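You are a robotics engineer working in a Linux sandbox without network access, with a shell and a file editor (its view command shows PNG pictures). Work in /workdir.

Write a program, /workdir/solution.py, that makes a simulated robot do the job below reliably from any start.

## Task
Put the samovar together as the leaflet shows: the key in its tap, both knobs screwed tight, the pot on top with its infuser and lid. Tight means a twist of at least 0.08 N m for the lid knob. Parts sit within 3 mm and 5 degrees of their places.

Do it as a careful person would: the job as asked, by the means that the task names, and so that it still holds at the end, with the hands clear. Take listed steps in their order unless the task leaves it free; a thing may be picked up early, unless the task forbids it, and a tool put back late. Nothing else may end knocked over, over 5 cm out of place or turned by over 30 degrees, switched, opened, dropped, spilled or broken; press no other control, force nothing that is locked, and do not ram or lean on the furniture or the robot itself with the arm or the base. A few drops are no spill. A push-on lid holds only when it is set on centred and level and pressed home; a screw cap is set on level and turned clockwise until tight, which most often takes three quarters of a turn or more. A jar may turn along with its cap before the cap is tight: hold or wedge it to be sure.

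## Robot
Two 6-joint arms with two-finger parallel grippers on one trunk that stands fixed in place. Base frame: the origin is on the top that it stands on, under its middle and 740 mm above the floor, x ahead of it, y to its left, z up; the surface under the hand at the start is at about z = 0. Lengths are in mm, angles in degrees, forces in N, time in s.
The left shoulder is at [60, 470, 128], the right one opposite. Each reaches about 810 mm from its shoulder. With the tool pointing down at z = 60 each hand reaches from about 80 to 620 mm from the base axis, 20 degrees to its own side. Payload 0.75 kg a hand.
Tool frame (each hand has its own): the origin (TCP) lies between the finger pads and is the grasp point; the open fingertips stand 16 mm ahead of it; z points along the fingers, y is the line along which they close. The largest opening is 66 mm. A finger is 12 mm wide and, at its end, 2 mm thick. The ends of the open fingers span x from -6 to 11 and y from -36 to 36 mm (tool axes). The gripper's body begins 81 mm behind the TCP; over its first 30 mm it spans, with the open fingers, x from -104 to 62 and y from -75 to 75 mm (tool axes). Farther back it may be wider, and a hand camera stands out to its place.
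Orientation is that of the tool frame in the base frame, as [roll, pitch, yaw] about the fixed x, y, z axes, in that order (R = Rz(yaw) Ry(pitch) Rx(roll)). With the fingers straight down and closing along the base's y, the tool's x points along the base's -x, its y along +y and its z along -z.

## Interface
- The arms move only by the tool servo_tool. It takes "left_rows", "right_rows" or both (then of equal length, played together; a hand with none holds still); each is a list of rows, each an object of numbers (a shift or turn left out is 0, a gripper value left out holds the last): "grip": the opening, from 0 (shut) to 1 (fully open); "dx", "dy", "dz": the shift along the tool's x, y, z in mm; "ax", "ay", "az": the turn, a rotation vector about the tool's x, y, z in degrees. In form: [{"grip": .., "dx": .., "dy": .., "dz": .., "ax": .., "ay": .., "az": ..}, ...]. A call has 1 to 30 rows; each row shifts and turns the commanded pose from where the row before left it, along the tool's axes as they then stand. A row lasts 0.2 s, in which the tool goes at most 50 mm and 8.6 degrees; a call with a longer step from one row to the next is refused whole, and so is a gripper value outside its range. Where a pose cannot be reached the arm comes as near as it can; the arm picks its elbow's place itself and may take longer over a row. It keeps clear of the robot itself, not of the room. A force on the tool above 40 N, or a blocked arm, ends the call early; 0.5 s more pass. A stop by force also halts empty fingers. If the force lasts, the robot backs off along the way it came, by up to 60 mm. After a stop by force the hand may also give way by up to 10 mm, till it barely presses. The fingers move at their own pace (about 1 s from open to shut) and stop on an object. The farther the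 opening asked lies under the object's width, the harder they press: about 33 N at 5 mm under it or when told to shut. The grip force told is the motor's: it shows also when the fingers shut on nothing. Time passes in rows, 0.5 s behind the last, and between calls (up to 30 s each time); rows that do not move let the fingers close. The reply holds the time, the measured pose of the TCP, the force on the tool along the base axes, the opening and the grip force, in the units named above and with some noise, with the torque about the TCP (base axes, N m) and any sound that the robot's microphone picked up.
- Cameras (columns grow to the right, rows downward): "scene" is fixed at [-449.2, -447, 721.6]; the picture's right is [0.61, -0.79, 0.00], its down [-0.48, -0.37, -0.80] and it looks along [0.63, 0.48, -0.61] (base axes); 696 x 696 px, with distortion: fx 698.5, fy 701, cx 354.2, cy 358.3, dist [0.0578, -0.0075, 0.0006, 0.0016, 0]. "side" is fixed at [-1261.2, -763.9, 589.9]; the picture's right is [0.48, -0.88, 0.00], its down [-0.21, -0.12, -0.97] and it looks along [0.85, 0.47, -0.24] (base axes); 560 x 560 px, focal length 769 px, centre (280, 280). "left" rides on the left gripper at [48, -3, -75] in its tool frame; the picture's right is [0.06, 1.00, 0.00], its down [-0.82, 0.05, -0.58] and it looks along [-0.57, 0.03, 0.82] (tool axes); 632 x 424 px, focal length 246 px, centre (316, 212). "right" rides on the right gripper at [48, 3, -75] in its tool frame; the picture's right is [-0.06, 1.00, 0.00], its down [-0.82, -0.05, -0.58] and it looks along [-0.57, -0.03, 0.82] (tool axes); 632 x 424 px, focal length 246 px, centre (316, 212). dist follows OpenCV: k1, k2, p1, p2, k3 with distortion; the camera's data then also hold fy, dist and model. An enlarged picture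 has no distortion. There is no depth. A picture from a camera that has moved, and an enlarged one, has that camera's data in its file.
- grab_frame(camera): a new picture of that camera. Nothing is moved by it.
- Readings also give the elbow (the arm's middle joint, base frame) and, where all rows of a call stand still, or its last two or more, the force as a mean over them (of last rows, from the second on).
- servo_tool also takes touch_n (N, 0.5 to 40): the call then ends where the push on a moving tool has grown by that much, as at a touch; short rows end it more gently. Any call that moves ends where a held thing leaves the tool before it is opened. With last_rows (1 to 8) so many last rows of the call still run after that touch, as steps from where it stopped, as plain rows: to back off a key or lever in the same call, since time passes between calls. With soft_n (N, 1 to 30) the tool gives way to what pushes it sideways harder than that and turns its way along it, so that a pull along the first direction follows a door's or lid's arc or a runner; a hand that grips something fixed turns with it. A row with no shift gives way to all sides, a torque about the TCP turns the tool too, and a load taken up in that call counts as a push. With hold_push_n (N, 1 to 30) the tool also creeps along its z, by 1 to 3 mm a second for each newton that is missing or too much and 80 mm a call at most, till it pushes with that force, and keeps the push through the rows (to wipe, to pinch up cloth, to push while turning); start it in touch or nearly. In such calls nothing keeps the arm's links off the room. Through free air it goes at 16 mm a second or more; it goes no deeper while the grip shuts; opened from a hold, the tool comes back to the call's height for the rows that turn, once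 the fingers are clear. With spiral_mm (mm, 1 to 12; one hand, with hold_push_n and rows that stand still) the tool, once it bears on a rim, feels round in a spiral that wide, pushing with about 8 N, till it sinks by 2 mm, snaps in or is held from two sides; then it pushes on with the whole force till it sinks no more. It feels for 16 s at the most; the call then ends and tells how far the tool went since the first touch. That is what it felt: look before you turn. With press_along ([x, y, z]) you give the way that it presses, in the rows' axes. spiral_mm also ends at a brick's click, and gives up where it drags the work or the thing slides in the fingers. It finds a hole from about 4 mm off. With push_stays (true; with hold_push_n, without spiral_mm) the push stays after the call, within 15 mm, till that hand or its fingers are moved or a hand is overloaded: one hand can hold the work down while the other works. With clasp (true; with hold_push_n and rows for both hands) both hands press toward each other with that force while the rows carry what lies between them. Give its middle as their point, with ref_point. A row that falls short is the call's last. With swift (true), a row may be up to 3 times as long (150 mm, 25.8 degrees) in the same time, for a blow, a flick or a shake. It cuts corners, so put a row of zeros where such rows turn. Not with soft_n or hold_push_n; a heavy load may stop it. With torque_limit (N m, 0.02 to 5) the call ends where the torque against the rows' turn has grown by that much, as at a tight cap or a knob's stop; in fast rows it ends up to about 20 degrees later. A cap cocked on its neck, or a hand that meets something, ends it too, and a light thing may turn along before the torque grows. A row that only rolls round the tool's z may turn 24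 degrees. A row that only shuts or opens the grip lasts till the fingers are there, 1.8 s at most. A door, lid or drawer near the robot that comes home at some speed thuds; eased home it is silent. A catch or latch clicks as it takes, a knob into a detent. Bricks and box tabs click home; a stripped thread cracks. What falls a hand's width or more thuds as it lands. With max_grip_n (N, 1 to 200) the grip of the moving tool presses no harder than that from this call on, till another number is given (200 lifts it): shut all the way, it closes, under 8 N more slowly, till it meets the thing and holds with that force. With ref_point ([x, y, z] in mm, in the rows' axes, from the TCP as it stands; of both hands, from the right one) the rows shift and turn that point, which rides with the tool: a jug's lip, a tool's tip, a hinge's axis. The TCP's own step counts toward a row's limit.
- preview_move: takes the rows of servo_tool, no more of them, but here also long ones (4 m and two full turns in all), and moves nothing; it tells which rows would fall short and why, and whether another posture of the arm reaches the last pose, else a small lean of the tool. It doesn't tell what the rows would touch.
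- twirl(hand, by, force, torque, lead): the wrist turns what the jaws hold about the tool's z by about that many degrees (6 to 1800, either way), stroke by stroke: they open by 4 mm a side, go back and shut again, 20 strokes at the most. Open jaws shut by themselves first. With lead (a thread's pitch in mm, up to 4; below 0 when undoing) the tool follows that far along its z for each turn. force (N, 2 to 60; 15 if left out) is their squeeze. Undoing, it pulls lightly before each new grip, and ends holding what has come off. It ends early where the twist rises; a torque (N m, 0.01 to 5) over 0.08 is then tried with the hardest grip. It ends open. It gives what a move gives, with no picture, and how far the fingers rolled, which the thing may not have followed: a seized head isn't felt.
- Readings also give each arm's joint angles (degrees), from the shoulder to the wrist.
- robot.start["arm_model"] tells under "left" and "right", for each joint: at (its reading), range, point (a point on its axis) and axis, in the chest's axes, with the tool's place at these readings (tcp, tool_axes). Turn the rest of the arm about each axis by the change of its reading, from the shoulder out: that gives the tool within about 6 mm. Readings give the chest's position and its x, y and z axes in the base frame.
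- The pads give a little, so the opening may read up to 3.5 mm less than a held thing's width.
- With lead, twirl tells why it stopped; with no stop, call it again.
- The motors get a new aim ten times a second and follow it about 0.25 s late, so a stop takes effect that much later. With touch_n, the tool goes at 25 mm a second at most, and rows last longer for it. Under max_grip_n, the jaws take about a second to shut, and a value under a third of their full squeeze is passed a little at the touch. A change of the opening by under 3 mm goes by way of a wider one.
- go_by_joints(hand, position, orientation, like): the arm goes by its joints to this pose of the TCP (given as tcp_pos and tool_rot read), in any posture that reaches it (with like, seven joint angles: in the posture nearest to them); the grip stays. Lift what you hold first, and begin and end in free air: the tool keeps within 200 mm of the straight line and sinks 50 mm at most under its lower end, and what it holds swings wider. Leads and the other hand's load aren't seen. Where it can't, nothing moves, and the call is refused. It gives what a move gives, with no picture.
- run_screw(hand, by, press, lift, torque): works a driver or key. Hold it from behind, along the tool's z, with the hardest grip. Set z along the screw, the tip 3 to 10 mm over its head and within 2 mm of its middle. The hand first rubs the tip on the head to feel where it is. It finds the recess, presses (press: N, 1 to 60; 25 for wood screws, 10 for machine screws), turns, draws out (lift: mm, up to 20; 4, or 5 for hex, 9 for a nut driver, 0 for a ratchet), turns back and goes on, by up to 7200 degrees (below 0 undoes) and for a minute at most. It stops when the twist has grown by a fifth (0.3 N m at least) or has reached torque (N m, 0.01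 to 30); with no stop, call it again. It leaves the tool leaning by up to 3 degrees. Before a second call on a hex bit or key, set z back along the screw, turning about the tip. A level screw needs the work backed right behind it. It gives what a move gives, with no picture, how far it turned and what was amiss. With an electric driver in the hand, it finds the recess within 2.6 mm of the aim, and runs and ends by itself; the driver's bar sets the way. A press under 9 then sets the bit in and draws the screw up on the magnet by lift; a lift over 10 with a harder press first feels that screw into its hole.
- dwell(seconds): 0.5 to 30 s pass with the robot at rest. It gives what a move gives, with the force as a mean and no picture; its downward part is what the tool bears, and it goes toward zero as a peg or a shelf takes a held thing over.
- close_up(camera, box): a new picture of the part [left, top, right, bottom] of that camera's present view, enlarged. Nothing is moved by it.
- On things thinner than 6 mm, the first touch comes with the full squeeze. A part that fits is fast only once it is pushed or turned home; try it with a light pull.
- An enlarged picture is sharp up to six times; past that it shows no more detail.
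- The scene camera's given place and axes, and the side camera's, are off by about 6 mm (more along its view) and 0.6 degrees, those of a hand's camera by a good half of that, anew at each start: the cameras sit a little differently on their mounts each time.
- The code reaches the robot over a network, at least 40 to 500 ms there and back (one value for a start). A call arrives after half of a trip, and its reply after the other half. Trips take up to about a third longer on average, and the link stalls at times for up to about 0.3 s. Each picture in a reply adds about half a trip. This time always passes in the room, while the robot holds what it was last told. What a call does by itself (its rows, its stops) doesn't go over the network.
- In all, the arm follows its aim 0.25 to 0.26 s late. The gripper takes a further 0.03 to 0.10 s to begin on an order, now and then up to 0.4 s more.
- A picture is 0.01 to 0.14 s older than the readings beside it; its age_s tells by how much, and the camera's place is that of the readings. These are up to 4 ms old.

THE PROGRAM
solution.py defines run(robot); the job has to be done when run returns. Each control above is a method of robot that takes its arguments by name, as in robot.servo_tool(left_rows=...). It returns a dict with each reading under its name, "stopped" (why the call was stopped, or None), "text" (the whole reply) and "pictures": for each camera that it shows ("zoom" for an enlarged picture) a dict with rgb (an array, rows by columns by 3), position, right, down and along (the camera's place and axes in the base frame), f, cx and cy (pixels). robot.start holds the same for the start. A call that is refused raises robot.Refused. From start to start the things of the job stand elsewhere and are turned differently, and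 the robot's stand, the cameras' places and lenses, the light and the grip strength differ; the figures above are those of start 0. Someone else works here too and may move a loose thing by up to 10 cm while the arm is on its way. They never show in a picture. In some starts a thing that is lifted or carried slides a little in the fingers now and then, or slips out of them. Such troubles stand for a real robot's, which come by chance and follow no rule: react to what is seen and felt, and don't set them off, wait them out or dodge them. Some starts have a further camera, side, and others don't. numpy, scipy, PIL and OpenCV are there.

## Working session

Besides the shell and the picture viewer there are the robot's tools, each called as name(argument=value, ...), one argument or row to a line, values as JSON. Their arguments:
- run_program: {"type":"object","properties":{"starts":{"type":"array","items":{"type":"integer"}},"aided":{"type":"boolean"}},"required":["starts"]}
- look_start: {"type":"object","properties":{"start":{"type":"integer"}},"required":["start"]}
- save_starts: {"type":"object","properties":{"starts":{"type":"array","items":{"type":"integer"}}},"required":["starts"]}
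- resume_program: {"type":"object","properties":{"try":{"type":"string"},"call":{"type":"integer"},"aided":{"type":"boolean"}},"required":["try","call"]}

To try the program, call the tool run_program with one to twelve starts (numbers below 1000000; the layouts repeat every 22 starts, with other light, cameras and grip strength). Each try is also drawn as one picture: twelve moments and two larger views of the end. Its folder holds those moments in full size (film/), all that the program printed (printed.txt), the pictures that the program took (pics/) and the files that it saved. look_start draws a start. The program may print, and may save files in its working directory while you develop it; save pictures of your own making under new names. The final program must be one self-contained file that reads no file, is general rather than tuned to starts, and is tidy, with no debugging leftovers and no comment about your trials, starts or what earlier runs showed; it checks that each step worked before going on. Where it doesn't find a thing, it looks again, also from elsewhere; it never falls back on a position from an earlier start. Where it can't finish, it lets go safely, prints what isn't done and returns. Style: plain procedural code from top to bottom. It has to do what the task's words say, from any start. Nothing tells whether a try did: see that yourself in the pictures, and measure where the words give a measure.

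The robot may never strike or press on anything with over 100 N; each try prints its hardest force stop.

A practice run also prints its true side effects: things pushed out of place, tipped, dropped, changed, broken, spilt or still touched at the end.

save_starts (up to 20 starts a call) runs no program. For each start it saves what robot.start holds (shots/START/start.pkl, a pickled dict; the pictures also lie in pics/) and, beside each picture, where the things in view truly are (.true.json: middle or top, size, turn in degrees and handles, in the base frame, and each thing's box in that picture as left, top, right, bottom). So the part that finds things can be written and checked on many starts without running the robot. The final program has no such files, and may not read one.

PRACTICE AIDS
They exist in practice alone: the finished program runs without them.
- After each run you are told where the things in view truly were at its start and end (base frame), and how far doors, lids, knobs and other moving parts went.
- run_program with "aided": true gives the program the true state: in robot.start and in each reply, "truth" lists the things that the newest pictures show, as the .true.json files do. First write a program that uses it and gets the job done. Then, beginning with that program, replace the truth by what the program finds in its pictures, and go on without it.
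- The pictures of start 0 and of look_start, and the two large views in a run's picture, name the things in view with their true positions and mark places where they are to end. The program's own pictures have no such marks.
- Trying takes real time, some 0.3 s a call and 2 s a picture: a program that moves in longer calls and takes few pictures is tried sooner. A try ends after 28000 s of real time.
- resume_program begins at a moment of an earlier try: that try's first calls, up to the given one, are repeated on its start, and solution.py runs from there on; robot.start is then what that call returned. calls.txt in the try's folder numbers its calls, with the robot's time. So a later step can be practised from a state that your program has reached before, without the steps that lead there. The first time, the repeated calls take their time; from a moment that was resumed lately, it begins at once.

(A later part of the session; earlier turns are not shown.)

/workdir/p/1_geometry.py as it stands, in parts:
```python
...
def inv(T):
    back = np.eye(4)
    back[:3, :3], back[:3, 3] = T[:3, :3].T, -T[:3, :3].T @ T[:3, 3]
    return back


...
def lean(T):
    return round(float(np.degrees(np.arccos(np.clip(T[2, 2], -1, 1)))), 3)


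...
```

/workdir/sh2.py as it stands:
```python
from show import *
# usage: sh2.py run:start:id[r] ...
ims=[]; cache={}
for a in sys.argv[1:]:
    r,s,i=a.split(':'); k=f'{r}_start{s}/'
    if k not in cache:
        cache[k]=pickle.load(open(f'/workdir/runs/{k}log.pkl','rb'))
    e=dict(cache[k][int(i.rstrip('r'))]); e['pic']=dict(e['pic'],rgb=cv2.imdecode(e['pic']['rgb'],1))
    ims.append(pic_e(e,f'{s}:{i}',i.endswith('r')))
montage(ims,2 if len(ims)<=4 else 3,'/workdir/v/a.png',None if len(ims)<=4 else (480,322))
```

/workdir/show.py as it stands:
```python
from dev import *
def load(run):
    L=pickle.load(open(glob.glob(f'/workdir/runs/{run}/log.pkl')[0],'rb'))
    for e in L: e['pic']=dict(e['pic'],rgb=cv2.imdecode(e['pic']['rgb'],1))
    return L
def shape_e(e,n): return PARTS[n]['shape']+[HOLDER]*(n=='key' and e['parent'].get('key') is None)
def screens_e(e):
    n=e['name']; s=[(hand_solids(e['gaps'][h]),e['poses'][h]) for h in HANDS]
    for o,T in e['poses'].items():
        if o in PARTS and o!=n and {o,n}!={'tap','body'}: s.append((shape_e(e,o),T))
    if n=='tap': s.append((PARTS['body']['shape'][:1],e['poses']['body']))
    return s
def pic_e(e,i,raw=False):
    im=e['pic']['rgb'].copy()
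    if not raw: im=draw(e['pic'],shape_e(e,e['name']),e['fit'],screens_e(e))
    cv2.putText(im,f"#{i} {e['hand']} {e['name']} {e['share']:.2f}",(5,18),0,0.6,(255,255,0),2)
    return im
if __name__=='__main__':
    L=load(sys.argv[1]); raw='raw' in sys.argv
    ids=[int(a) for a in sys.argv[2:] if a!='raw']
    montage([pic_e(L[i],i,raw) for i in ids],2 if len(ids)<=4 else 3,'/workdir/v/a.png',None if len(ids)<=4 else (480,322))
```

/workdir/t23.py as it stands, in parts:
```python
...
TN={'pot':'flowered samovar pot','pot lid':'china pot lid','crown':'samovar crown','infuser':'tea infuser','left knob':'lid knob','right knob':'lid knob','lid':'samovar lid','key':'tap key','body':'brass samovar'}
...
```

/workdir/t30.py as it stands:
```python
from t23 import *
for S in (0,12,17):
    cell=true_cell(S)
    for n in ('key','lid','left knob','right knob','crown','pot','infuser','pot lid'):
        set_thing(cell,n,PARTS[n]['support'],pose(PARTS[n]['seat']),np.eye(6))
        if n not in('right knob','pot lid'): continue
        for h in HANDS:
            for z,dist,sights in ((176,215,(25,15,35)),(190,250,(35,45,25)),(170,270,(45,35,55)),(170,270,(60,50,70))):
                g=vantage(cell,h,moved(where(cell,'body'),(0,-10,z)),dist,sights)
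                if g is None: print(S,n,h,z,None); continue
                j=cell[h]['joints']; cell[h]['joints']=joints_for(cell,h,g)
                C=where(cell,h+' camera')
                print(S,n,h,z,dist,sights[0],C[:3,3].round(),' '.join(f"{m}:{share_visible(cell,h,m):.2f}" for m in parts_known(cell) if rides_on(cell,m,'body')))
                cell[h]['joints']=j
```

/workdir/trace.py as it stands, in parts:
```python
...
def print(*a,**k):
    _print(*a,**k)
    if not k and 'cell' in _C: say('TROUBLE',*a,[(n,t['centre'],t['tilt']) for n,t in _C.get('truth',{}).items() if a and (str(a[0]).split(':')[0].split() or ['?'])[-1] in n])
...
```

```bash
cd /workdir && sed -n 324,376p runs/027_start16/trace.txt | cut -c1-200
```

```text
[268]   unseen right left knob
[268] SEAT left knob [-0.2 -0.5  0.5 -0.2] lean 0.5 lidyaw -0.2 TRUTH samov:202,37,0/-91/0 key:123,38,80/-91/0 lid:238,37,176/-91/0 knob8:239,93,186/-68/0
[268] plan left right knob tilt -40 tool 40 joints [-79.   13.4 129.2  -4.4  77.   -1.3]
[269] travel left [ 83.1 310.9  74.4] miss [ 2.3  2.9  6.5 -0.3  1.3  0.4]
[270] gap left 31 31.1 0.1
[271]   see left right knob #118 share 0.10 sig 1.7 d [ 1.2  1.5 -1.5] [ 0.2 -1.9  0.2] 
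[271]   see left right knob #119 share 0.11 sig 1.9 d [-1.8 -6.6 -0.6] [-3.3  1.9 -0.1] 
[271] TROUBLE right knob: it is no longer where it was [('lid knob7', [66.0, 300.0, 18.0], 0), ('lid knob8', [239.0, 93.0, 200.0], 0)]
[272] travel left [ 78.6 320.6 167.9] miss [3.9 0.7 0.9 0.1 0.4 0.6]
[274]   see left right knob #120 share 0.69 sig 0.9 d [-0.1 -0.7 -2.4] [ 0.6 -0.4  0.1] search
[274]   see left right knob #121 share 0.74 sig 1.1 d [2.  2.6 7.6] [-8.5  1.5  0. ] search
[274]   see left right knob #122 share 0.74 sig 1.1 d [2.  2.6 7.6] [-8.5  1.5  0. ] search
[274]   see left right knob #123 share 0.74 sig 1.1 d [2.  2.6 7.6] [-8.5  1.5  0. ] search
[274] confirm left right knob True [ 65.  303.    4.2] 0 (array([ 65.8, 302.2,  33.4]), np.float64(-64.7), 'lean', 171.5, [([66.0, 300.0, 18.0], 0), ([239.0, 93.0, 200.0], 0)])
[274] plan left right knob tilt 135 tool 37 joints [-88.   20.6 119.8  -1.7  75.8   3.7]
[275] travel left [ 66.5 258.1  64.4] miss [-2.2  0.1  2.5  0.1  0.3  0.9]
[276] gap left 31 31.1 0.0
[277]   see left right knob #124 share 0.32 sig 1.6 d [0.9 0.9 0.1] [-1.6  1.1 -0.2] 
[277]   see left right knob #125 share 0.39 sig 3.8 d [-0.5  1.5  1.7] [ 9.1 -5.3  1. ] 
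[277] TROUBLE right knob: it is no longer where it was [('lid knob7', [66.0, 300.0, 18.0], 0), ('lid knob8', [239.0, 93.0, 200.0], 0)]
[278] travel left [ 69.4 298.7 171.1] miss [1.9 1.4 0.7 0.4 0.2 0.3]
[280]   see left right knob #126 share 0.73 sig 4.3 d [ 0.2 -2.1 -5.1] [-4.2 -0.4 -0.2] search
[280]   see left right knob #127 share 0.71 sig 0.9 d [-0.1  3.4  6.9] [-7.1 -0.5 -0. ] search
[280]   see left right knob #128 share 0.71 sig 0.9 d [-0.1  3.4  6.9] [-7.1 -0.5 -0. ] search
[280]   see left right knob #129 share 0.71 sig 0.9 d [-0.1  3.4  6.9] [-7.1 -0.5 -0. ] search
[280] confirm left right knob True [ 65.  301.   29.9] 180 (array([ 65.9, 303.1,  33.3]), np.float64(7.7), 'lean', 173.1, [([66.0, 300.0, 18.0], 0), ([239.0, 93.0, 200.0], 0)])
[280] plan left right knob tilt 135 tool 38 joints [-96.4  21.3 119.9   5.5  76.4   4.8]
[281] travel left [ 53.1 259.7  63.2] miss [-0.3  0.1  5.4 -0.   0.7  1. ]
[282] gap left 31 31.1 0.0
[283]   see left right knob #130 share 0.36 sig 2.4 d [ 1.   0.1 -2.5] [ 1.5  2.8 -0.7] 
[283]   see left right knob #131 share 0.42 sig 3.8 d [ 0.4 -1.   7.9] [ 9.4 -0.8  0.1] 
[285] settle 2 miss [ 0.5  0.3  5.7  0.3 -0.2  0.4]
[287]   see left right knob #132 share 0.33 sig 2.4 d [ 0.  -0.5  0.4] [-2.3 -0.8  0.4] 
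[287]   see left right knob #133 share 0.36 sig 3.6 d [-0.   0.3  0.6] [ 9.2 -3.2  0.4] 
[287] TROUBLE right knob: it is no longer where it was [('lid knob7', [66.0, 300.0, 18.0], 0), ('lid knob8', [239.0, 93.0, 200.0], 0)]
[288] gap left 31 31.1 0.0
[290] travel left [ 70.1 300.  171.1] miss [ 3.1  1.9 -0.2  0.4 -0.3  0.3]
[292]   see left right knob #134 share 0.72 sig 3.5 d [ 0.5 -2.3 -4.6] [-4.  -0.  -0.1] search
[292]   see left right knob #135 share 0.72 sig 0.8 d [0.4 2.9 6.9] [-6.6 -0.5 -0. ] search
[292]   see left right knob #136 share 0.72 sig 0.8 d [0.4 2.9 6.9] [-6.6 -0.5 -0. ] search
[292]   see left right knob #137 share 0.72 sig 0.8 d [0.4 2.9 6.9] [-6.6 -0.5 -0. ] search
[292] confirm left right knob True [ 65.  303.   29.9] 180 (array([ 66.5, 305.4,  33.2]), np.float64(8.6), 'lean', 173.6, [([66.0, 300.0, 18.0], 0), ([239.0, 93.0, 200.0], 0)])
[292] plan left right knob tilt 140 tool 37 joints [-59.7  14.1 129.3 -24.5  68.4 -11.4]
[293] travel left [105.  286.4  65.1] miss [-1.6  4.6  4.8 -0.6  1.2 -0.4]
[294] gap left 31 31.1 0.1
[295]   see left right knob #138 share 0.39 sig 4.3 d [-2.5 -0.8 -0.9] [-1.9 -5.1  1.1] 
[295]   see left right knob #139 share 0.45 sig 3.0 d [-1.8 -1.3 -0.5] [7.8 3.9 0.4] 
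[297] settle 2 miss [ 1.2 -0.1  4.6  0.1 -1.1  0.2]
[299]   see left right knob #140 share 0.39 sig 3.1 d [-1.1  0.  -0.6] [-0.8 -3.4  0.5] 
[299]   see left right knob #141 share 0.53 sig 4.3 d [-0.3 -0.5 -0.3] [9.1 7.1 0.1] 
[304] settle 5 miss [ 0.4  1.1  3.1  0.   0.3 -0.2]
[306] settle 1 miss [-0.1  0.4  0.6 -0.2 -0.4  0. ]
[307] gap left 0 20.8 32.8
```

```bash
cd /workdir && python sh2.py 027:16:120 027:16:121 027:16:124 027:16:126
```

```text
(no output)
```

View /workdir/v/a.png

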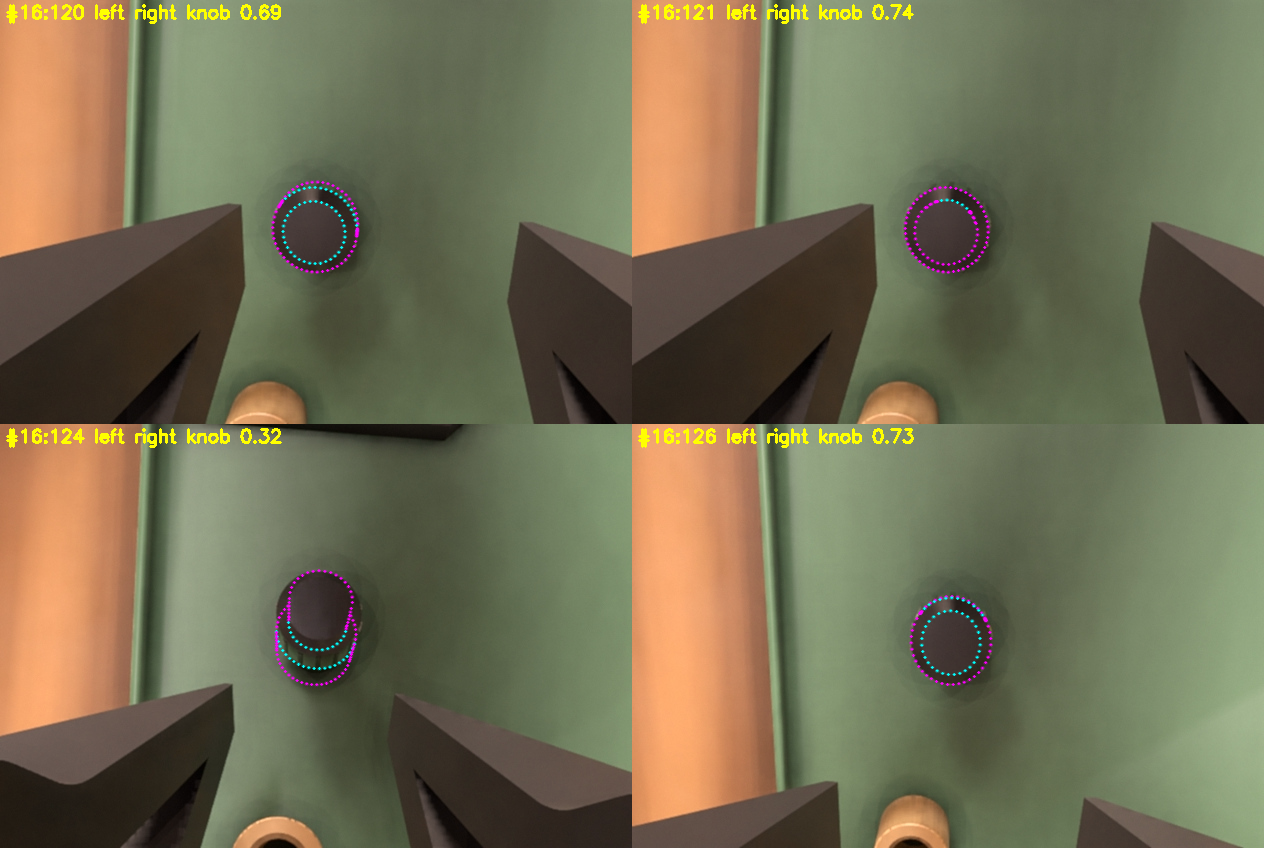

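```bash
cd /workdir && ls runs | tr '\n' ' '; cat > t31.py <<'E'
import pickle,glob,numpy as np,sys
from t23 import *
for f in sorted(glob.glob('runs/02[0-9]_start*/log.pkl')+glob.glob('runs/01[5-9]_start*/log.pkl')):
    try: L=pickle.load(open(f,'rb'))
    except Exception as e: continue
    G={}
    for i,e in enumerate(L):
        if e.get('search') is not None and 'view' in e: G.setdefault((e['pid'],e['name']),[]).append((i,e))
    for (pid,n),g in G.items():
        leans=[lean(inv(e['view'])@e['T']) for i,e in g]
        if max(leans)<1: continue
        if max(e['share'] for i,e in g)<0.41: continue
        e=g[0][1]; p=(inv(e['view'])@e['T'])[:2,3]
        tr=[t for k,t in e['truth'].items() if t['name']==TN[n] and np.linalg.norm(np.array(t['centre'][:2])-p)<60]
        print(f.split('/')[1],n,g[0][0],'truth',[t['tilt'] for t in tr],' '.join(f"{l:.0f}:{e['share']:.2f}" for l,(i,e) in zip(leans,g)))
E
python t31.py
```

```text
003_start0 004_start0 005_start0 006_start0 007_start22 008_start0 008_start13 008_start23 008_start29 008_start3 008_start32 009_start14 009_start22 009_start5 010_start14 010_start5 011_start5 012_start0 013_start0 014_start0 015_start0 016_start0 017_start0 018_start0 018_start6 019_start1 019_start10 019_start11 019_start12 019_start15 019_start16 019_start17 019_start2 019_start4 019_start7 019_start8 019_start9 020_start12 021_start12 021_start15 021_start16 021_start17 021_start18 021_start19 021_start20 021_start21 021_start3 021_start4 021_start7 021_start9 022_start0 022_start1 022_start10 022_start11 022_start12 022_start13 022_start2 022_start5 022_start6 022_start8 023_start0 023_start13 023_start5 023_start8 024_start13 025_start12 026_start1 026_start10 026_start12 026_start13 026_start16 026_start17 026_start18 026_start20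 026_start21 026_start3 026_start4 026_start6 027_start13 027_start16 027_start21 027_start22 027_start24 027_start27 027_start28 027_start29 027_start30 027_start31 027_start33 027_start36 023_start0 key 54 truth [99] 0:0.24 0:0.22 0:0.21 99:0.54 99:0.27 99:0.26
023_start0 key 64 truth [0] 0:0.49 0:0.26 0:0.33 99:0.23 99:0.28 99:0.22
023_start0 key 70 truth [0] 0:0.58 0:0.42 0:0.33 99:0.21 99:0.21 99:0.25
023_start0 left knob 104 truth [79] 0:0.39 84:0.70 141:0.51 141:0.35
023_start0 left knob 112 truth [90] 0:0.35 84:0.67 180:0.51 180:0.51
023_start0 right knob 135 truth [0] 0:0.72 141:0.37 180:0.60 180:0.60
023_start0 right knob 149 truth [] 0:0.46 180:0.46 180:0.46 180:0.47
023_start0 right knob 153 truth [] 0:0.45 84:0.41 180:0.54 180:0.43
023_start0 right knob 173 truth [] 0:0.36 141:0.36 84:0.61 84:0.31
023_start0 right knob 177 truth [] 0:0.34 141:0.32 84:0.35 180:0.44
023_start0 right knob 185 truth [180] 180:0.65
023_start0 right knob 190 truth [90] 0:0.39 84:0.70 180:0.46 180:0.46
023_start0 crown 217 truth [180] 0:0.26 180:0.62 180:0.62 180:0.62
023_start0 infuser 226 truth [0] 0:0.66 15:0.34 15:0.66 15:0.65
023_start0 crown 237 truth [58] 0:0.21 61:0.43 18:0.23 18:0.22
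023_start0 pot 266 truth [124] 0:0.25 0:0.23 0:0.25 95:0.43 95:0.43 66:0.31
023_start5 left knob 59 truth [0, 0] 0:0.87 180:0.82 180:0.82 180:0.82
023_start5 right knob 63 truth [0] 0:0.69 180:0.55 180:0.55 180:0.55
023_start5 lid 76 truth [0] 0:0.64 0:0.63 0:0.50 9:0.61 9:0.55 9:0.54
023_start5 key 88 truth [0] 0:0.54 0:0.44 0:0.37 99:0.32 99:0.25 99:0.22
023_start5 left knob 101 truth [0] 0:0.75 141:0.44 141:0.43 141:0.35
023_start5 right knob 105 truth [0, 0] 0:0.69 180:0.35 180:0.54 180:0.35
023_start5 left knob 116 truth [0, 0] 0:0.87 180:0.79 180:0.79 180:0.79
023_start5 right knob 120 truth [0] 0:0.71 141:0.36 180:0.56 180:0.56
023_start5 left knob 128 truth [0, 0] 0:0.67 180:0.57 180:0.57 180:0.57
023_start8 key 46 truth [99] 99:0.60
023_start8 lid 66 truth [0] 0:0.68 0:0.65 0:0.59 9:0.58 9:0.57 9:0.56
026_start10 infuser 168 truth [0] 0:0.69 15:0.63 15:0.55 15:0.57
026_start10 infuser 177 truth [0] 0:0.72 15:0.59 15:0.61 15:0.56
026_start10 infuser 186 truth [0] 0:0.70 15:0.62 15:0.60 15:0.55
026_start10 infuser 195 truth [0] 0:0.71 15:0.61 15:0.55 15:0.55
026_start13 right knob 171 truth [] 0:0.26 141:0.46 84:0.30 84:0.30
026_start13 right knob 178 truth [] 0:0.26 141:0.00 141:0.51 141:0.00
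026_start13 right knob 202 truth [] 141:0.66 84:0.27 141:0.26
026_start13 right knob 272 truth [] 0:0.15 141:0.19 141:0.33 141:0.50
026_start13 right knob 297 truth [] 0:0.45 180:0.34 180:0.37 180:0.37
026_start13 right knob 304 truth [] 0:0.47 84:0.27 84:0.33 141:0.42
026_start13 right knob 337 truth [] 0:0.30 141:0.44 141:0.33 84:0.24
026_start13 right knob 353 truth [] 84:0.47 141:0.42 84:0.48
026_start13 right knob 363 truth [] 84:0.56 84:0.49 141:0.34
026_start13 right knob 378 truth [] 0:0.18 141:0.46 84:0.44 141:0.32
026_start13 right knob 403 truth [] 0:0.23 141:0.38 141:0.66 141:0.37
026_start13 right knob 425 truth [] 141:0.68
026_start13 right knob 442 truth [] 0:0.23 84:0.42 84:0.26 141:0.26
026_start13 right knob 531 truth [] 0:0.43 84:0.49 84:0.41 84:0.46
026_start13 right knob 561 truth [] 0:0.28 141:0.23 180:0.43 180:0.31
026_start13 right knob 579 truth [] 84:0.43
026_start13 right knob 608 truth [] 0:0.18 141:0.59 141:0.34 84:0.53
026_start13 right knob 612 truth [] 0:0.23 84:0.32 84:0.42 141:0.24
026_start13 right knob 621 truth [] 0:0.26 141:0.36 141:0.00 141:0.51
026_start13 right knob 625 truth [] 0:0.23 141:0.49 84:0.24 84:0.29
026_start13 right knob 636 truth [] 84:0.69 84:0.21 84:0.74
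026_start13 right knob 654 truth [] 0:0.26 141:0.52 141:0.36 141:0.30
026_start13 right knob 679 truth [] 0:0.15 141:0.16 84:0.45 84:0.25
026_start13 right knob 746 truth [] 0:0.42 84:0.33 180:0.38 180:0.34
026_start13 right knob 799 truth [] 84:0.43 84:0.48 141:0.43
026_start13 right knob 829 truth [] 141:0.00 141:0.00 141:0.61
026_start13 right knob 832 truth [] 0:0.20 141:0.59 84:0.38 141:0.71
026_start13 right knob 845 truth [] 0:0.29 141:0.48 84:0.29 84:0.25
026_start13 right knob 849 truth [] 0:0.21 141:0.53 141:0.62 141:0.42
026_start13 right knob 856 truth [] 0:0.18 141:0.40 84:0.59 141:0.27
026_start13 right knob 910 truth [] 0:0.14 84:0.47 84:0.24 141:0.23
026_start13 right knob 977 truth [] 0:0.43 84:0.49 141:0.40 84:0.29
026_start13 right knob 1010 truth [] 0:0.29 180:0.40 180:0.39 180:0.45
026_start13 right knob 1027 truth [] 84:0.28 141:0.45 84:0.34
026_start13 right knob 1075 truth [] 0:0.27 141:0.47 84:0.21 84:0.28
026_start13 right knob 1091 truth [] 0:0.35 84:0.28 141:0.00 141:0.43
026_start13 right knob 1122 truth [] 0:0.27 141:0.42 84:0.27 180:0.25
026_start13 right knob 1199 truth [] 0:0.43 84:0.44 141:0.00 84:0.53
026_start13 right knob 1204 truth [] 0:0.23 141:0.41 84:0.32 84:0.42
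026_start13 right knob 1240 truth [] 0:0.32 141:0.34 84:0.42 141:0.31
026_start13 right knob 1253 truth [] 141:0.49 84:0.27 84:0.40
026_start13 right knob 1258 truth [] 84:0.36 141:0.49 141:0.37
026_start16 lid 50 truth [0] 0:0.58 0:0.51 0:0.46 9:0.53 9:0.48 9:0.46
026_start18 right knob 97 truth [0] 0:0.61 180:0.62 180:0.46 180:0.48
026_start20 crown 148 truth [25] 0:0.27 18:0.54 18:0.27 18:0.43
026_start21 right knob 139 truth [] 0:0.27 84:0.15 141:0.45 84:0.26
026_start21 right knob 144 truth [] 0:0.31 84:0.52 84:0.28 141:0.43
026_start21 right knob 152 truth [] 0:0.25 141:0.40 141:0.58 141:0.23
026_start21 right knob 160 truth [] 0:0.33 84:0.45 180:0.33 180:0.32
026_start21 right knob 216 truth [] 0:0.27 84:0.53 84:0.55 141:0.40
026_start21 right knob 304 truth [] 0:0.31 84:0.53 141:0.35 84:0.28
026_start21 right knob 352 truth [] 0:0.33 141:0.29 84:0.48 84:0.20
026_start21 right knob 368 truth [] 0:0.24 141:0.57 141:0.79 141:0.00
026_start21 right knob 378 truth [] 0:0.28 84:0.55 141:0.48 84:0.27
026_start21 right knob 421 truth [] 0:0.27 141:0.26 141:0.35 141:0.63
026_start21 right knob 426 truth [] 0:0.30 180:0.37 180:0.41 180:0.37
026_start21 right knob 535 truth [] 0:0.25 84:0.43 141:0.32 84:0.33
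026_start21 right knob 540 truth [] 0:0.27 141:0.23 84:0.52 180:0.43
026_start21 right knob 587 truth [] 0:0.15 84:0.25 141:0.47 84:0.30
026_start21 right knob 608 truth [] 0:0.25 141:0.42 84:0.23 141:0.34
026_start21 right knob 613 truth [] 0:0.28 84:0.18 141:0.45 141:0.43
026_start21 right knob 632 truth [] 0:0.33 84:0.00 141:0.41 84:0.44
026_start21 right knob 726 truth [] 0:0.18 141:0.17 141:0.14 84:0.55
026_start21 right knob 772 truth [] 84:0.54 84:0.27 141:0.37
026_start21 right knob 833 truth [] 0:0.37 141:0.33 141:0.30 141:0.45
026_start21 right knob 842 truth [] 0:0.33 141:0.47 141:0.37 141:0.31
026_start21 right knob 858 truth [] 0:0.25 141:0.00 141:0.42 141:0.00
026_start21 right knob 870 truth [] 0:0.32 84:0.61 84:0.24 141:0.47
026_start21 right knob 919 truth [] 0:0.24 84:0.26 84:0.60 141:0.23
026_start21 right knob 962 truth [] 0:0.15 84:0.18 84:0.53 84:0.22
026_start21 right knob 1007 truth [] 0:0.28 84:0.53 84:0.26 141:0.35
027_start16 right knob 120 truth [0] 0:0.69 180:0.74 180:0.74 180:0.74
027_start16 right knob 126 truth [0] 0:0.73 180:0.71 180:0.71 180:0.71
027_start16 right knob 134 truth [0] 0:0.72 180:0.72 180:0.72 180:0.72
027_start21 infuser 210 truth [0] 0:0.75 15:0.46 15:0.55 15:0.43
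027_start24 left knob 97 truth [0] 0:0.78 84:0.42 141:0.45 141:0.49
027_start31 pot 205 truth [67] 0:0.22 0:0.22 0:0.24 66:0.54 66:0.53 95:0.29
027_start31 infuser 217 truth [0] 0:0.79 15:0.65 15:0.68 15:0.69
027_start31 pot 236 truth [0] 0:0.59 0:0.55 0:0.54 66:0.32 66:0.31 66:0.29
027_start33 pot 193 truth [0] 0:0.53 0:0.46 0:0.47 66:0.35 95:0.30 66:0.23
```

```bash
cd /workdir && cat > stack2.py <<'E'
import sys,glob,re,numpy as np
for f in sorted(sum((glob.glob(f'/workdir/runs/{r}_start*/trace.txt') for r in sys.argv[1:]),[])):
    print(f.split('/')[-2])
    for l in open(f):
        m=re.search(r'SEAT (lid|right knob|crown|pot|infuser|pot lid) \[(.*?)\]',l)
        if not m: continue
        items=re.findall(r'(\w+):(-?\d+),(-?\d+),(-?\d+)/(-?\d+)/(\d+)',l.split('TRUTH')[1])
        b=[i for i in items if i[0]=='samov']
        if not b: continue
        b=b[0]; yaw=np.radians(int(b[4])); ey=np.array([-np.sin(yaw),np.cos(yaw)]); ex=np.array([np.cos(yaw),np.sin(yaw)])
        ax=np.array(b[1:3],float)+36.3*ey; out=[]
        for i in items:
            if i[0] in('samov','key') or 'knob' in i[0]: continue
            d=np.array(i[1:3],float)-ax-(ex if i[0]=='pot' else 0); out.append(f"{i[0][:3]} {d@ex:4.1f},{d@ey:4.1f}")
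        print('  ',m[1].ljust(10),m[2].ljust(22),' | '.join(out))
E
python stack2.py 027 | cut -c1-150
```

```text
027_start13
   lid        -0.5 -0.3  0.5 -0.1    lid -1.1,-0.2
   right knob -0.1 -0.4  3.4  0.4    lid -1.4, 0.9
   right knob  0.2 -0.1 -0.1  1.3    lid  1.6, 0.7
   crown       0.7  0.1 -0.1  1.3    lid  1.6, 0.7 | cro  2.6, 0.6
   pot         0.7 -0.1  1.4  0.1    lid  1.6, 0.7 | cro  2.6, 0.6 | pot  2.6, 0.5
   infuser    -0.9  0.1  0.5  0.2    lid  1.6, 0.7 | cro  2.6, 0.6 | pot  3.5,-0.5 | inf  2.5,-0.4
   pot lid     1.  -0.2  0.1  0.2    lid  1.6, 0.7 | cro  2.6, 0.6 | pot  3.5,-0.5 | inf  2.5,-0.4 | lid  2.5,-0.4
027_start16
   lid        -0.2  1.1 -0.2 -0.1    lid  0.3, 1.7
027_start21
   lid        0.2 1.  0.1 0.1        lid  0.0, 0.7
   right knob -0.3 -0.6  3.4  3.8    lid -0.8,-1.3
   right knob  0.2 -0.  -0.2 -0.6    lid  1.3, 0.7
   crown      -0.8  0.2  0.  -1.1    lid  0.3, 0.7 | cro  0.3, 0.7
   pot        -0.8  0.  -0.2 -0.1    lid  0.3, 0.7 | cro  0.3, 0.7 | pot  0.3,-0.3
   infuser     0.6 -0.4  0.1 -0.2    lid  0.3, 0.7 | cro  0.3, 0.7 | pot  0.3, 0.7 | inf  0.3,-0.3
   pot lid     0.3  0.1  0.3 -0.3    lid  0.3, 0.7 | cro  0.3, 0.7 | pot  0.3, 0.7 | inf -0.7,-0.3 | lid  0.3,-0.3
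027_start22
   lid         0.4  0.9  0.3 -0.     lid  0.0, 1.7
   right knob -0.2 -0.4  3.4 -0.1    lid  0.6,-1.3
   right knob  0.1 -0.1 -0.1 -4.7    lid -0.4,-0.3
   crown       0.   0.7  0.  -1.6    lid -0.3, 1.7 | cro -0.3, 1.7
   pot        -0.2  1.2 -0.3  0.1    lid -0.3, 1.7 | cro -0.3, 1.7 | pot  0.7, 2.7
   infuser    -0.2  0.8  0.2  0.1    lid -0.3, 1.7 | cro -0.3, 1.7 | pot -0.3, 2.7 | inf -0.3, 3.7
   pot lid    0.6 1.3 0.2 0.         lid -0.3, 1.7 | cro -0.3, 1.7 | pot -0.3, 2.7 | inf -0.3, 3.7 | lid -0.3, 4.7
027_start24
   lid        0.9 0.  0.2 0.2        lid  0.4, 0.7
   right knob -0.3 -1.1  3.4  1.5    lid  0.4,-1.3
   right knob  0.2 -0.2 -0.2 -1.4    lid -0.3, 0.7
   crown       0.1  0.7  0.1 -1.4    lid -0.3, 0.7 | cro -0.3, 1.7
   pot        -1.   1.3  0.8  0.3    lid -0.3, 0.7 | cro -0.3, 1.7 | pot -1.3, 1.7
   infuser    -0.2  0.3  0.5  0.4    lid -0.3, 0.7 | cro -0.3, 1.7 | pot -2.3, 1.7 | inf -2.4, 2.6
   pot lid    0.7 0.7 0.4 0.3        lid -0.3, 0.7 | cro -0.3, 1.7 | pot -2.3, 1.7 | inf -1.4, 2.7 | lid -1.4, 2.7
027_start27
   lid         0.4  0.2 -0.5  0.1    lid -0.7, 0.7
   right knob -0.3 -0.5  3.5  1.5    lid -1.2,-1.2
   right knob  0.4  0.  -0.1 -2.4    lid -1.1,-0.2
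   crown      -0.7  0.9  0.3 -2.7    lid -1.1, 0.8 | cro -1.1, 0.8
   pot        -1.8  2.  -0.5 -0.2    lid -1.1, 0.8 | cro -1.1, 0.8 | pot -2.0, 2.8
   infuser    0.7 0.5 0.2 0.1        lid -1.1, 0.8 | cro -1.0, 1.8 | pot -3.0, 2.9 | inf -2.0, 2.9
   pot lid    0.  1.2 0.4 0.3        lid -1.1, 0.8 | cro -1.0, 1.8 | pot -3.0, 2.9 | inf -2.0, 2.9 | lid -1.9, 3.9
027_start28
   lid        -0.5  0.3  0.4 -0.     lid -2.4, 1.0
   right knob -0.5 -0.6  4.   1.2    lid -1.2, 0.0
   right knob  0.2 -0.3 -0.2 -2.4    lid  0.8,-0.2
   crown      -0.3 -0.1  0.1 -2.2    lid -0.1, 0.9 | cro -0.2,-0.1
   pot        -0.2  0.5  1.2 -0.1    lid -0.1, 0.9 | cro  0.8,-0.2 | pot  0.9, 0.7
   infuser     1.  -0.2  0.1 -0.     lid -0.1, 0.9 | cro -0.2,-0.1 | pot  0.9, 0.7 | inf  0.9, 0.8
   pot lid    -0.3  0.1  0.  -0.1    lid -0.1, 0.9 | cro -0.2,-0.1 | pot  0.9, 0.7 | inf  0.9, 0.8 | lid -0.1, 0.9
027_start29
   lid        -0.3  0.6  0.2 -0.2    lid -1.0, 0.7
   right knob  0.3 -0.3  3.3  0.     lid -2.0,-0.3
   right knob  0.3 -0.  -0.   0.3    lid  0.7,-0.3
   crown       0.2 -0.4  0.3 -0.3    lid  0.8,-1.3 | cro  0.8,-1.3
   pot        -0.  -1.1  0.9  0.4    lid  0.8,-1.3 | cro -0.2,-1.3 | pot -1.2,-3.3
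   infuser     0.7 -0.3  0.1  0.3    lid  0.8,-1.3 | cro -0.2,-1.3 | pot -1.2,-3.3 | inf -1.1,-4.3
   pot lid    -0.2 -0.1  0.   0.3    lid  0.8,-1.3 | cro -0.2,-1.3 | pot -1.2,-3.3 | inf -2.2,-3.4 | lid -3.2,-3.4
027_start30
   lid         0.3 -0.4  0.1 -0.3    lid  0.1,-0.2
   right knob  0.1 -0.2  3.5  0.4    lid -0.3,-0.3
   right knob  0.2 -0.3 -0.   1.     lid  1.7,-0.2
   crown      -0.4  1.   0.1  0.1    lid  1.7, 0.8 | cro  1.7, 1.8
   pot         0.7  1.2  0.6 -0.     lid  1.7, 0.8 | cro  1.7, 1.8 | pot  2.7, 1.9
   infuser     0.  -0.4  0.3  0.1    lid  1.7, 0.8 | cro  1.7, 1.8 | pot  1.7, 0.8 | inf  1.7, 0.8
   pot lid    1.1 0.7 0.4 0.         lid  1.7, 0.8 | cro  1.7, 1.8 | pot  1.7, 0.8 | inf  1.7, 1.8 | lid  2.7, 1.8
027_start31
   lid        -0.2  0.6  0.7 -0.2    lid -0.7, 1.7
   right knob  0.4 -0.4  3.6  0.5    lid -0.6,-0.3
   right knob  0.1 -0.1 -0.1 -1.4    lid  1.1,-0.2
   crown      -0.  -0.   0.1 -2.4    lid -0.9,-0.3 | cro  0.1,-0.2
   pot        -0.8  0.1  0.1 -0.1    lid -0.9,-0.3 | cro -0.9,-0.3 | pot -2.9,-0.3
   infuser    -0.3 -0.1  0.7 -0.1    lid -0.9,-0.3 | cro -0.9,-0.3 | pot -2.9,-0.3 | inf -2.9,-0.4
   pot lid     0.1 -1.5 -0.4 -0.2    lid -0.9,-0.3 | cro -0.9,-0.3 | pot -2.9,-0.3 | inf -2.8,-1.4 | lid -2.8,-1.4
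027_start33
   lid        -0.8  0.1  0.   0.     lid -1.3,-0.3
   right knob -0.1 -0.5  3.7  1.2    lid -0.3,-0.3
   right knob  0.6  0.1 -0.2 -0.     lid  1.7,-0.2
   crown      -0.  -0.2  0.2 -0.2    lid  1.7,-0.2 | cro  2.8,-1.2
   pot         0.8  0.   1.4 -0.1    lid  1.7,-0.2 | cro  2.8,-1.2 | pot  1.8,-1.2
   infuser    -1.  -0.2  0.5  0.2    lid  1.7,-0.2 | cro  2.8,-1.2 | pot  2.8,-1.1 | inf  1.8,-1.2
   pot lid    2.  0.2 0.1 0.2        lid  1.7,-0.2 | cro  2.8,-1.2 | pot  2.8,-1.1 | inf  1.8,-1.2 | lid  2.8,-1.2
027_start36
   lid         0.9  0.6 -0.  -0.     lid  1.3, 0.7
   right knob -0.   0.   3.4  0.4    lid  1.3, 0.7
   right knob  0.1 -0.3 -0.2 -5.6    lid  0.6, 0.7
   crown      -0.6  0.4  0.  -1.3    lid -1.4,-0.3 | cro -2.4, 0.7
   pot        -1.5  0.2 -0.1 -0.     lid -1.4,-0.3 | cro -2.4, 0.7 | pot -3.4, 0.7
   infuser    0.4 0.2 0.3 0.1        lid -1.4, 0.7 | cro -2.4, 0.7 | pot -4.4, 0.8 | inf -3.4, 0.8
   pot lid    -0.4  0.4  0.2  0.1    lid -1.4, 0.7 | cro -2.4, 0.7 | pot -4.4, 0.8 | inf -4.3, 1.8 | lid -4.3, 1.8
```

```bash
cd /workdir && awk '/turn right pot [0-9-]/{f=1} f{print} /SEAT pot \[/{if(f)exit}' runs/027_start27/trace.txt | cut -c1-150; awk '/turn right pot [0-9-]/{f=1} f{print} /SEAT pot \[/{if(f)exit}' runs/027_start29/trace.txt | cut -c1-150 | tail -32;  python t30.py | tail -16
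```

```text
[505] turn right pot 0 joints [68.3 26.6 45.7  3.1 81.4 -9.1]
[506] travel left [190.7 133.3 351.3] miss [-1.1 -0.8 -1.7  0.2 -0.6  0.3]
[507] travel right [234.7   5.9 352.3] miss [-3.   0.3  2.8 -0.   0.1  0.6]
[508]   see right pot #216 share 0.59 sig 0.6 d [-0.1 -0.3  0.2] [-0.   0.1 -0.2] 
[509]   see left lid #217 share 0.62 sig 1.3 d [ 0.8 -0.4  0.9] [-0.3  0.1  0.5] 
[510]   see left crown #218 share 0.46 sig 1.0 d [ 0.2 -0.5 -0.4] [-0.3 -0.3 -0. ] 
[510]   see left crown #219 share 0.46 sig 0.3 d [ 0.2 -0.6 -0.4] [-0.3 -0.3 -0. ] 
[510]   unseen right lid
[510]   unseen right crown
[511]   see left pot #220 share 0.56 sig 1.0 d [1.1 0.9 0.2] [ 0.1 -0.4  0.1] 
[511] surprise 2.8
[512] settle 1 miss [-0.8  0.9 -5.1  0.2  0.2 -0.2]
[514]   see right pot #221 share 0.61 sig 0.6 d [-0.2  0.1  0.1] [0.2 0.3 0. ] 
[514]   unseen left lid
[515]   see left crown #222 share 0.45 sig 1.9 d [-0.  -0.9 -0. ] [-0.8  0.1 -0. ] 
[515]   see left crown #223 share 0.44 sig 1.8 d [ 0.2  0.  -2.9] [2.7 0.8 0.1] 
[515]   unseen right lid
[515]   unseen right crown
[516]   see left pot #224 share 0.59 sig 0.9 d [-0.4  0.1  0. ] [ 0.  -0.2 -0.2] 
[516] surprise 1.5
[520] settle 4 miss [ 0.1 -0.2  1.5 -0.1 -0.1  0. ]
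[521]   see right pot #225 share 0.61 sig 0.4 d [-0.1  0.   0. ] [0.1 0.2 0.2] 
[522]   see left lid #226 share 0.60 sig 0.7 d [-0.   0.4  0. ] [-0.   0.   0.2] 
[523]   see left crown #227 share 0.46 sig 0.7 d [-0.  -0.3 -0.2] [-0.3  0.1 -0. ] 
[523]   see left crown #228 share 0.46 sig 0.2 d [ 0.  -0.4 -0.2] [-0.4  0.   0. ] 
[523]   unseen right lid
[523]   unseen right crown
[524]   see left pot #229 share 0.58 sig 0.5 d [-0.1  0.1 -0. ] [ 0.1 -0.1  0.1] 
[524] surprise 1.8
[534] settle 10 miss [ 0.6 -0.6 -0.5 -0.  -0.1  0.2]
[535]   see right pot #230 share 0.61 sig 0.3 d [-0.   0.1  0. ] [0.1 0.1 0.1] 
[536]   see left lid #231 share 0.60 sig 0.5 d [-0.   0.2  0.2] [-0.   0.   0.1] 
[537]   see left crown #232 share 0.44 sig 0.3 d [ 0.2 -0.2 -0.3] [ 0. -0.  0.] 
[537]   see left crown #233 share 0.44 sig 0.2 d [ 0.2 -0.2 -0.4] [0.1 0.  0. ] 
[537]   unseen right lid
[537]   unseen right crown
[538]   see left pot #234 share 0.58 sig 0.9 d [ 0.3  0.7 -0. ] [-0.1 -0.2 -0.2] 
[538] surprise 2.0
[539] settle 1 miss [-0.3  0.3 -0.1  0.2  0.2  0. ]
[540]    low [-0.6 -0.4 17.7 -0.4 -0.3 -0.1] [0.95, 1.35, 2.08]
[541]    low [-0.4 -0.2 17.2 -0.4 -0.4 -0.1] [0.26, 0.82, 1.49]
[542]    low [-0.1 -0.  14.4 -0.4 -0.7  0.2] [0.25, -0.23, 0.13]
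[543]    low [-0.2  0.4 14.1 -0.3 -0.8  0.1] [-1.91, -6.27, -5.6]
[544]    low [-1.2  0.6 10.2 -0.3 -0.9  0.1] [2.26, 4.47, 3.25]
[545]    low [-1.1  0.1  3.3 -0.5 -1.3  0.1] [2.98, 6.44, 3.43]
[546]    low [-1.3  0.2  0.7 -0.5 -1.3  0.1] [4.6, 10.19, 8.55]
[547]    low [-0.8  0.4  0.3 -0.4 -0.9  0.1] [4.83, 10.72, 9.15]
[547] lowered 0.3
[548] gap right 66.3 65.8 0.1
[549]   unseen right crown
[550]   see left crown #235 share 0.40 sig 1.6 d [ 0.1 -0.1  0. ] [-0.6 -0.1 -0. ] 
[550]   see left crown #236 share 0.43 sig 2.1 d [-0.7  1.9 -2.9] [4.  1.7 0.1] 
[551]   see right pot #237 share 0.65 sig 0.8 d [ 1.7  1.3 -0.1] [-0.2  0.2 -0.7] 
[552]   see left pot #238 share 0.59 sig 1.5 d [ 1.3  1.6 -0.3] [ 0.3 -0.4  0.5] 
[552] SEAT pot [-1.8  2.  -0.5 -0.2] lean 0.2 lidyaw -2.8 TRUTH samov:203,3,0/-87/0 key:124,-2,80/93/0 lid:240,6,176/-90/0 crown:240,6,197/-18/0 pot:2
[511]   see right pot #229 share 0.59 sig 0.3 d [ 0.  -0.2  0.1] [-0.2 -0.   0. ] 
[512]   see left lid #230 share 0.67 sig 3.1 d [ 0.  -0.2  0. ] [-0.1  0.3 -0.9] 
[513]   see left crown #231 share 0.45 sig 1.1 d [ 0.4 -0.6 -0.7] [0.2 0.2 0. ] 
[513]   see left crown #232 share 0.44 sig 0.4 d [ 0.1 -0.5 -0.5] [0.1 0.3 0.1] 
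[513]   unseen right lid
[513]   unseen right crown
[514]   see left pot #233 share 0.59 sig 1.2 d [0.  0.2 0.5] [ 0.4 -0.  -0. ] 
[514] surprise 1.1
[518] settle 4 miss [-0.1  0.3  0.2 -0.2 -0.1  0.2]
[519]    low [ 0.5 -1.2 22.1 -0.1  0.1 -0.1] [-0.16, 0.22, -2.83]
[520]    low [-0.9 -0.7 22.8  0.   0.4 -0.2] [0.68, 1.92, -0.1]
[521]    low [-0.9 -0.6 22.5  0.   0.4 -0.2] [2.21, 5.95, 4.06]
[522]    low [ 0.8  0.5 20.9  0.1 -0.   0.2] [-1.41, -1.5, -2.83]
[523]    low [ 1.2  0.  19.1 -0.  -0.2  0.2] [1.79, 4.25, 3.04]
[524]    low [ 0.6  0.2 18.2 -0.  -0.1  0.2] [1.3, 2.7, 1.76]
[525]    low [ 0.3  0.2 17.3 -0.1 -0.1  0.1] [1.91, 4.32, 3.29]
[526]    low [-0.2  0.5 13.8 -0.1 -0.2 -0. ] [2.19, 4.71, 3.71]
[527]    low [-0.5  0.7 10.2 -0.2 -0.3 -0.1] [2.86, 5.8, 3.99]
[528]    low [-0.6  0.3  9.4 -0.3 -0.4 -0.1] [2.48, 5.35, 3.47]
[529]    low [-0.6  0.3  9.  -0.  -0.5  0.1] [2.34, 4.09, 1.52]
[530]    low [ 0.3 -0.1  7.1 -0.1 -0.8  0.1] [3.06, 6.59, 2.95]
[531]    low [-0.4 -0.7  1.5 -0.5 -0.9 -0. ] [4.4, 9.82, 4.63]
[532]    low [-0.5 -0.2 -0.  -0.2 -0.7  0.3] [5.65, 10.95, 7.61]
[533]    low [-0.8 -0.2 -0.1 -0.2 -0.4  0.2] [5.42, 10.22, 8.75]
[533] lowered -0.1
[534] gap right 66.3 66.0 0.0
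[535]   unseen right crown
[536]   see left crown #234 share 0.50 sig 7.7 d [-0.4  1.2 -2. ] [ 2.8  1.1 -0. ] 
[536]   see left crown #235 share 0.50 sig 1.8 d [-0.7  1.3 -2.3] [3.1 1.9 0.2] 
[537]   see right pot #236 share 0.69 sig 0.8 d [-1.2 -0.4  0.7] [-1.2 -0.5  0.7] 
[538]   see left pot #237 share 0.58 sig 1.1 d [-0.7  0.3  0.4] [ 0.4  0.5 -0.2] 
[538] SEAT pot [-0.  -1.1  0.9  0.4] lean 0.4 lidyaw -0.8 TRUTH samov:212,8,0/-92/0 key:133,12,80/87/0 lid:247,6,176/-93/0 crown:247,7,197/-44/0 pot:2
17 right knob left 176 215 25 [223.  85. 371.] body:0.23 tap:0.34 key:0.56 lid:0.83 left knob:0.92 right knob:0.87
17 right knob left 190 250 35 [202. 133. 395.] body:0.31 tap:0.27 key:0.47 lid:0.87 left knob:0.86 right knob:0.87
17 right knob left 170 270 45 [184. 177. 361.] body:0.36 tap:0.31 key:0.59 lid:0.88 left knob:0.86 right knob:0.71
17 right knob left 170 270 60 [167. 217. 305.] body:0.29 tap:0.10 key:0.44 lid:0.84 left knob:0.85 right knob:0.61
17 right knob right 176 215 25 [223. -83. 371.] body:0.23 tap:0.37 key:0.65 lid:0.82 left knob:0.87 right knob:0.94
17 right knob right 190 250 35 [ 202. -131.  395.] body:0.32 tap:0.38 key:0.61 lid:0.87 left knob:0.87 right knob:0.86
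17 right knob right 170 270 45 [ 184. -175.  361.] body:0.38 tap:0.45 key:0.69 lid:0.89 left knob:0.70 right knob:0.86
17 right knob right 170 270 60 [ 167. -214.  305.] body:0.30 tap:0.17 key:0.60 lid:0.84 left knob:0.49 right knob:0.85
17 pot lid left 176 215 25 [213. 108. 425.] body:0.43 tap:0.51 key:0.82 lid:0.42 left knob:0.85 right knob:0.00 crown:0.22 pot:0.66 infuser:0.13 pot lid:1.00
17 pot lid left 190 250 35 [202. 133. 395.] body:0.29 tap:0.27 key:0.47 lid:0.46 left knob:0.86 right knob:0.00 crown:0.32 pot:0.64 infuser:0.15 pot lid:0.96
17 pot lid left 170 270 45 [184. 177. 361.] body:0.35 tap:0.31 key:0.59 lid:0.53 left knob:0.86 right knob:0.00 crown:0.41 pot:0.60 infuser:0.16 pot lid:0.84
17 pot lid left 170 270 60 [167. 217. 305.] body:0.29 tap:0.10 key:0.44 lid:0.56 left knob:0.85 right knob:0.00 crown:0.59 pot:0.71 infuser:0.27 pot lid:0.72
17 pot lid right 176 215 25 [ 213. -106.  425.] body:0.41 tap:0.50 key:0.80 lid:0.42 left knob:0.00 right knob:0.88 crown:0.21 pot:0.63 infuser:0.13 pot lid:1.00
17 pot lid right 190 250 35 [ 170. -112.  395.] body:0.27 tap:0.04 key:0.12 lid:0.45 left knob:0.00 right knob:0.85 crown:0.31 pot:0.62 infuser:0.14 pot lid:0.95
17 pot lid right 170 270 45 [ 184. -175.  361.] body:0.37 tap:0.45 key:0.69 lid:0.54 left knob:0.00 right knob:0.86 crown:0.38 pot:0.56 infuser:0.16 pot lid:0.85
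17 pot lid right 170 270 60 [ 167. -214.  305.] body:0.30 tap:0.17 key:0.60 lid:0.56 left knob:0.00 right knob:0.85 crown:0.61 pot:0.70 infuser:0.27 pot lid:0.72
```

View /workdir/start0/pics/000_side.png

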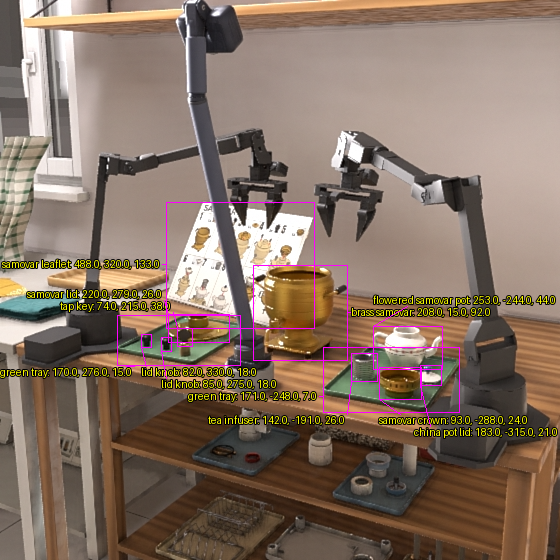

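```bash
cd /workdir && grep -h "out of reach" runs/02[1-7]_start*/trace.txt | sed -E 's/.*\((row [0-9]+: )?//' | sed -E 's/short by.*//' | sort | uniq -c; grep -l "meet the robot" runs/02[1-7]_start*/trace.txt; sed -n 384,392p runs/027_start16/trace.txt | cut -c1-200; cat prev_test.py | head -40
```

```text
      5 'lid knob8', [238.0, 91.0, 200.0], 0)]
      6 'samovar crown', [241.0, 38.0, 217.0], 0)]
      1 [519] TROUBLE left: a pose was out of reach []
      1 [520] TROUBLE left: a pose was out of reach []
      1 [521] TROUBLE left: a pose was out of reach []
      1 [522] TROUBLE right: a pose was out of reach []
      1 [523] TROUBLE right: a pose was out of reach []
      1 [524] TROUBLE right: a pose was out of reach []
     59 the arm would meet the robot's body; 
runs/021_start12/trace.txt
runs/021_start17/trace.txt
runs/022_start12/trace.txt
runs/022_start13/trace.txt
runs/023_start13/trace.txt
runs/024_start13/trace.txt
runs/026_start12/trace.txt
runs/026_start13/trace.txt
runs/027_start16/trace.txt
[309]   see left right knob #149 share 0.33 sig 2.4 d [ 0.1 -1.6  3.5] [ 9.8 10.1  3.2] 
[309]   see left right knob #150 share 0.56 sig 4.2 d [-7.   3.5 13.8] [-10.9 -20.2  -0.5] 
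[309] REST left right knob [ 59.3 297.6  13.7] lean 85 joints [-133.5   22.9  134.7   38.9   74.8 -162.3]
[310] travel left [ 69.6 297.7  65.4] miss [ 1.6  5.6  3.5 -0.   0.2  1. ]
[311]   see left right knob #151 share 0.50 sig 0.7 d [ 1.2 -0.  -0.2] [0.  0.3 0. ] 
[313] !! servo_tool None ["left hand out of reach, approached as far as the arm can: row 1 (row 1: the arm would meet the robot's body; short by 5.0 mm and 1.0 degrees)"]
[314] !! servo_tool None ["left hand out of reach, approached as far as the arm can: row 1 (row 1: the arm would meet the robot's body; short by 5.0 mm and 1.0 degrees)"]
[315] !! servo_tool None ["left hand out of reach, approached as far as the arm can: row 1 (row 1: the arm would meet the robot's body; short by 4.0 mm and 0.0 degrees)"]
[316] !! servo_tool None ["left hand out of reach, approached as far as the arm can: row 1 (row 1: the arm would meet the robot's body; short by 4.0 mm and 1.0 degrees)"]


# ---- development only: maps the self-collision limit by the shoulder
def _run(robot):
    cell=new_cell(robot); _C['cell']=cell; rng=np.random.default_rng(1); out=[]
    park(cell,'left'); park(cell,'right')
    travel(cell,'left',pointing((70,290,120),-90,0))
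    arm=cell['left']
    def ok(T):
        q=arm_joints(arm,T)
        path=np.linspace(arm['joints'],q,5)[1:]; rows=[]; A=arm['command']
        for j in path:
            B=arm_frames(arm,j)[-1]; rows.append(dict(zip(('dx','dy','dz','ax','ay','az'),between(A,B).tolist()))); A=B
        return 'every row' in robot.r.preview_move(left_rows=rows)['text']
    for gap in (31,66):
        set_gap(cell,'left',gap)
        for b,side,tilt,z in [(b,0,t,25) for b in (-90,-105) for t in (0,-10,-20,-30,-40)]+[(b,0,-20,25) for b in (-45,-60,-75,-120)]+[(-90,s,-20,25) for s in (7,15,30,60)]+[(-90,0,-20,z) for z in (15,40,70,100)]+[(-90,180,t,25) for t in (10,25,40)]:
            lo,hi=90,154
            for _ in range(6):
                r=(lo+hi)/2
                T=pointing(arm['shoulder']*(1,1,0)+(r*np.cos(np.radians(b)),r*np.sin(np.radians(b)),z),b+side,tilt)
                if ok(T): hi=r
                else: lo=r
            say('LIM gap',gap,'bearing',b,'side',side,'tilt',tilt,'z',z,'r',hi,arm_joints(arm,T))
```

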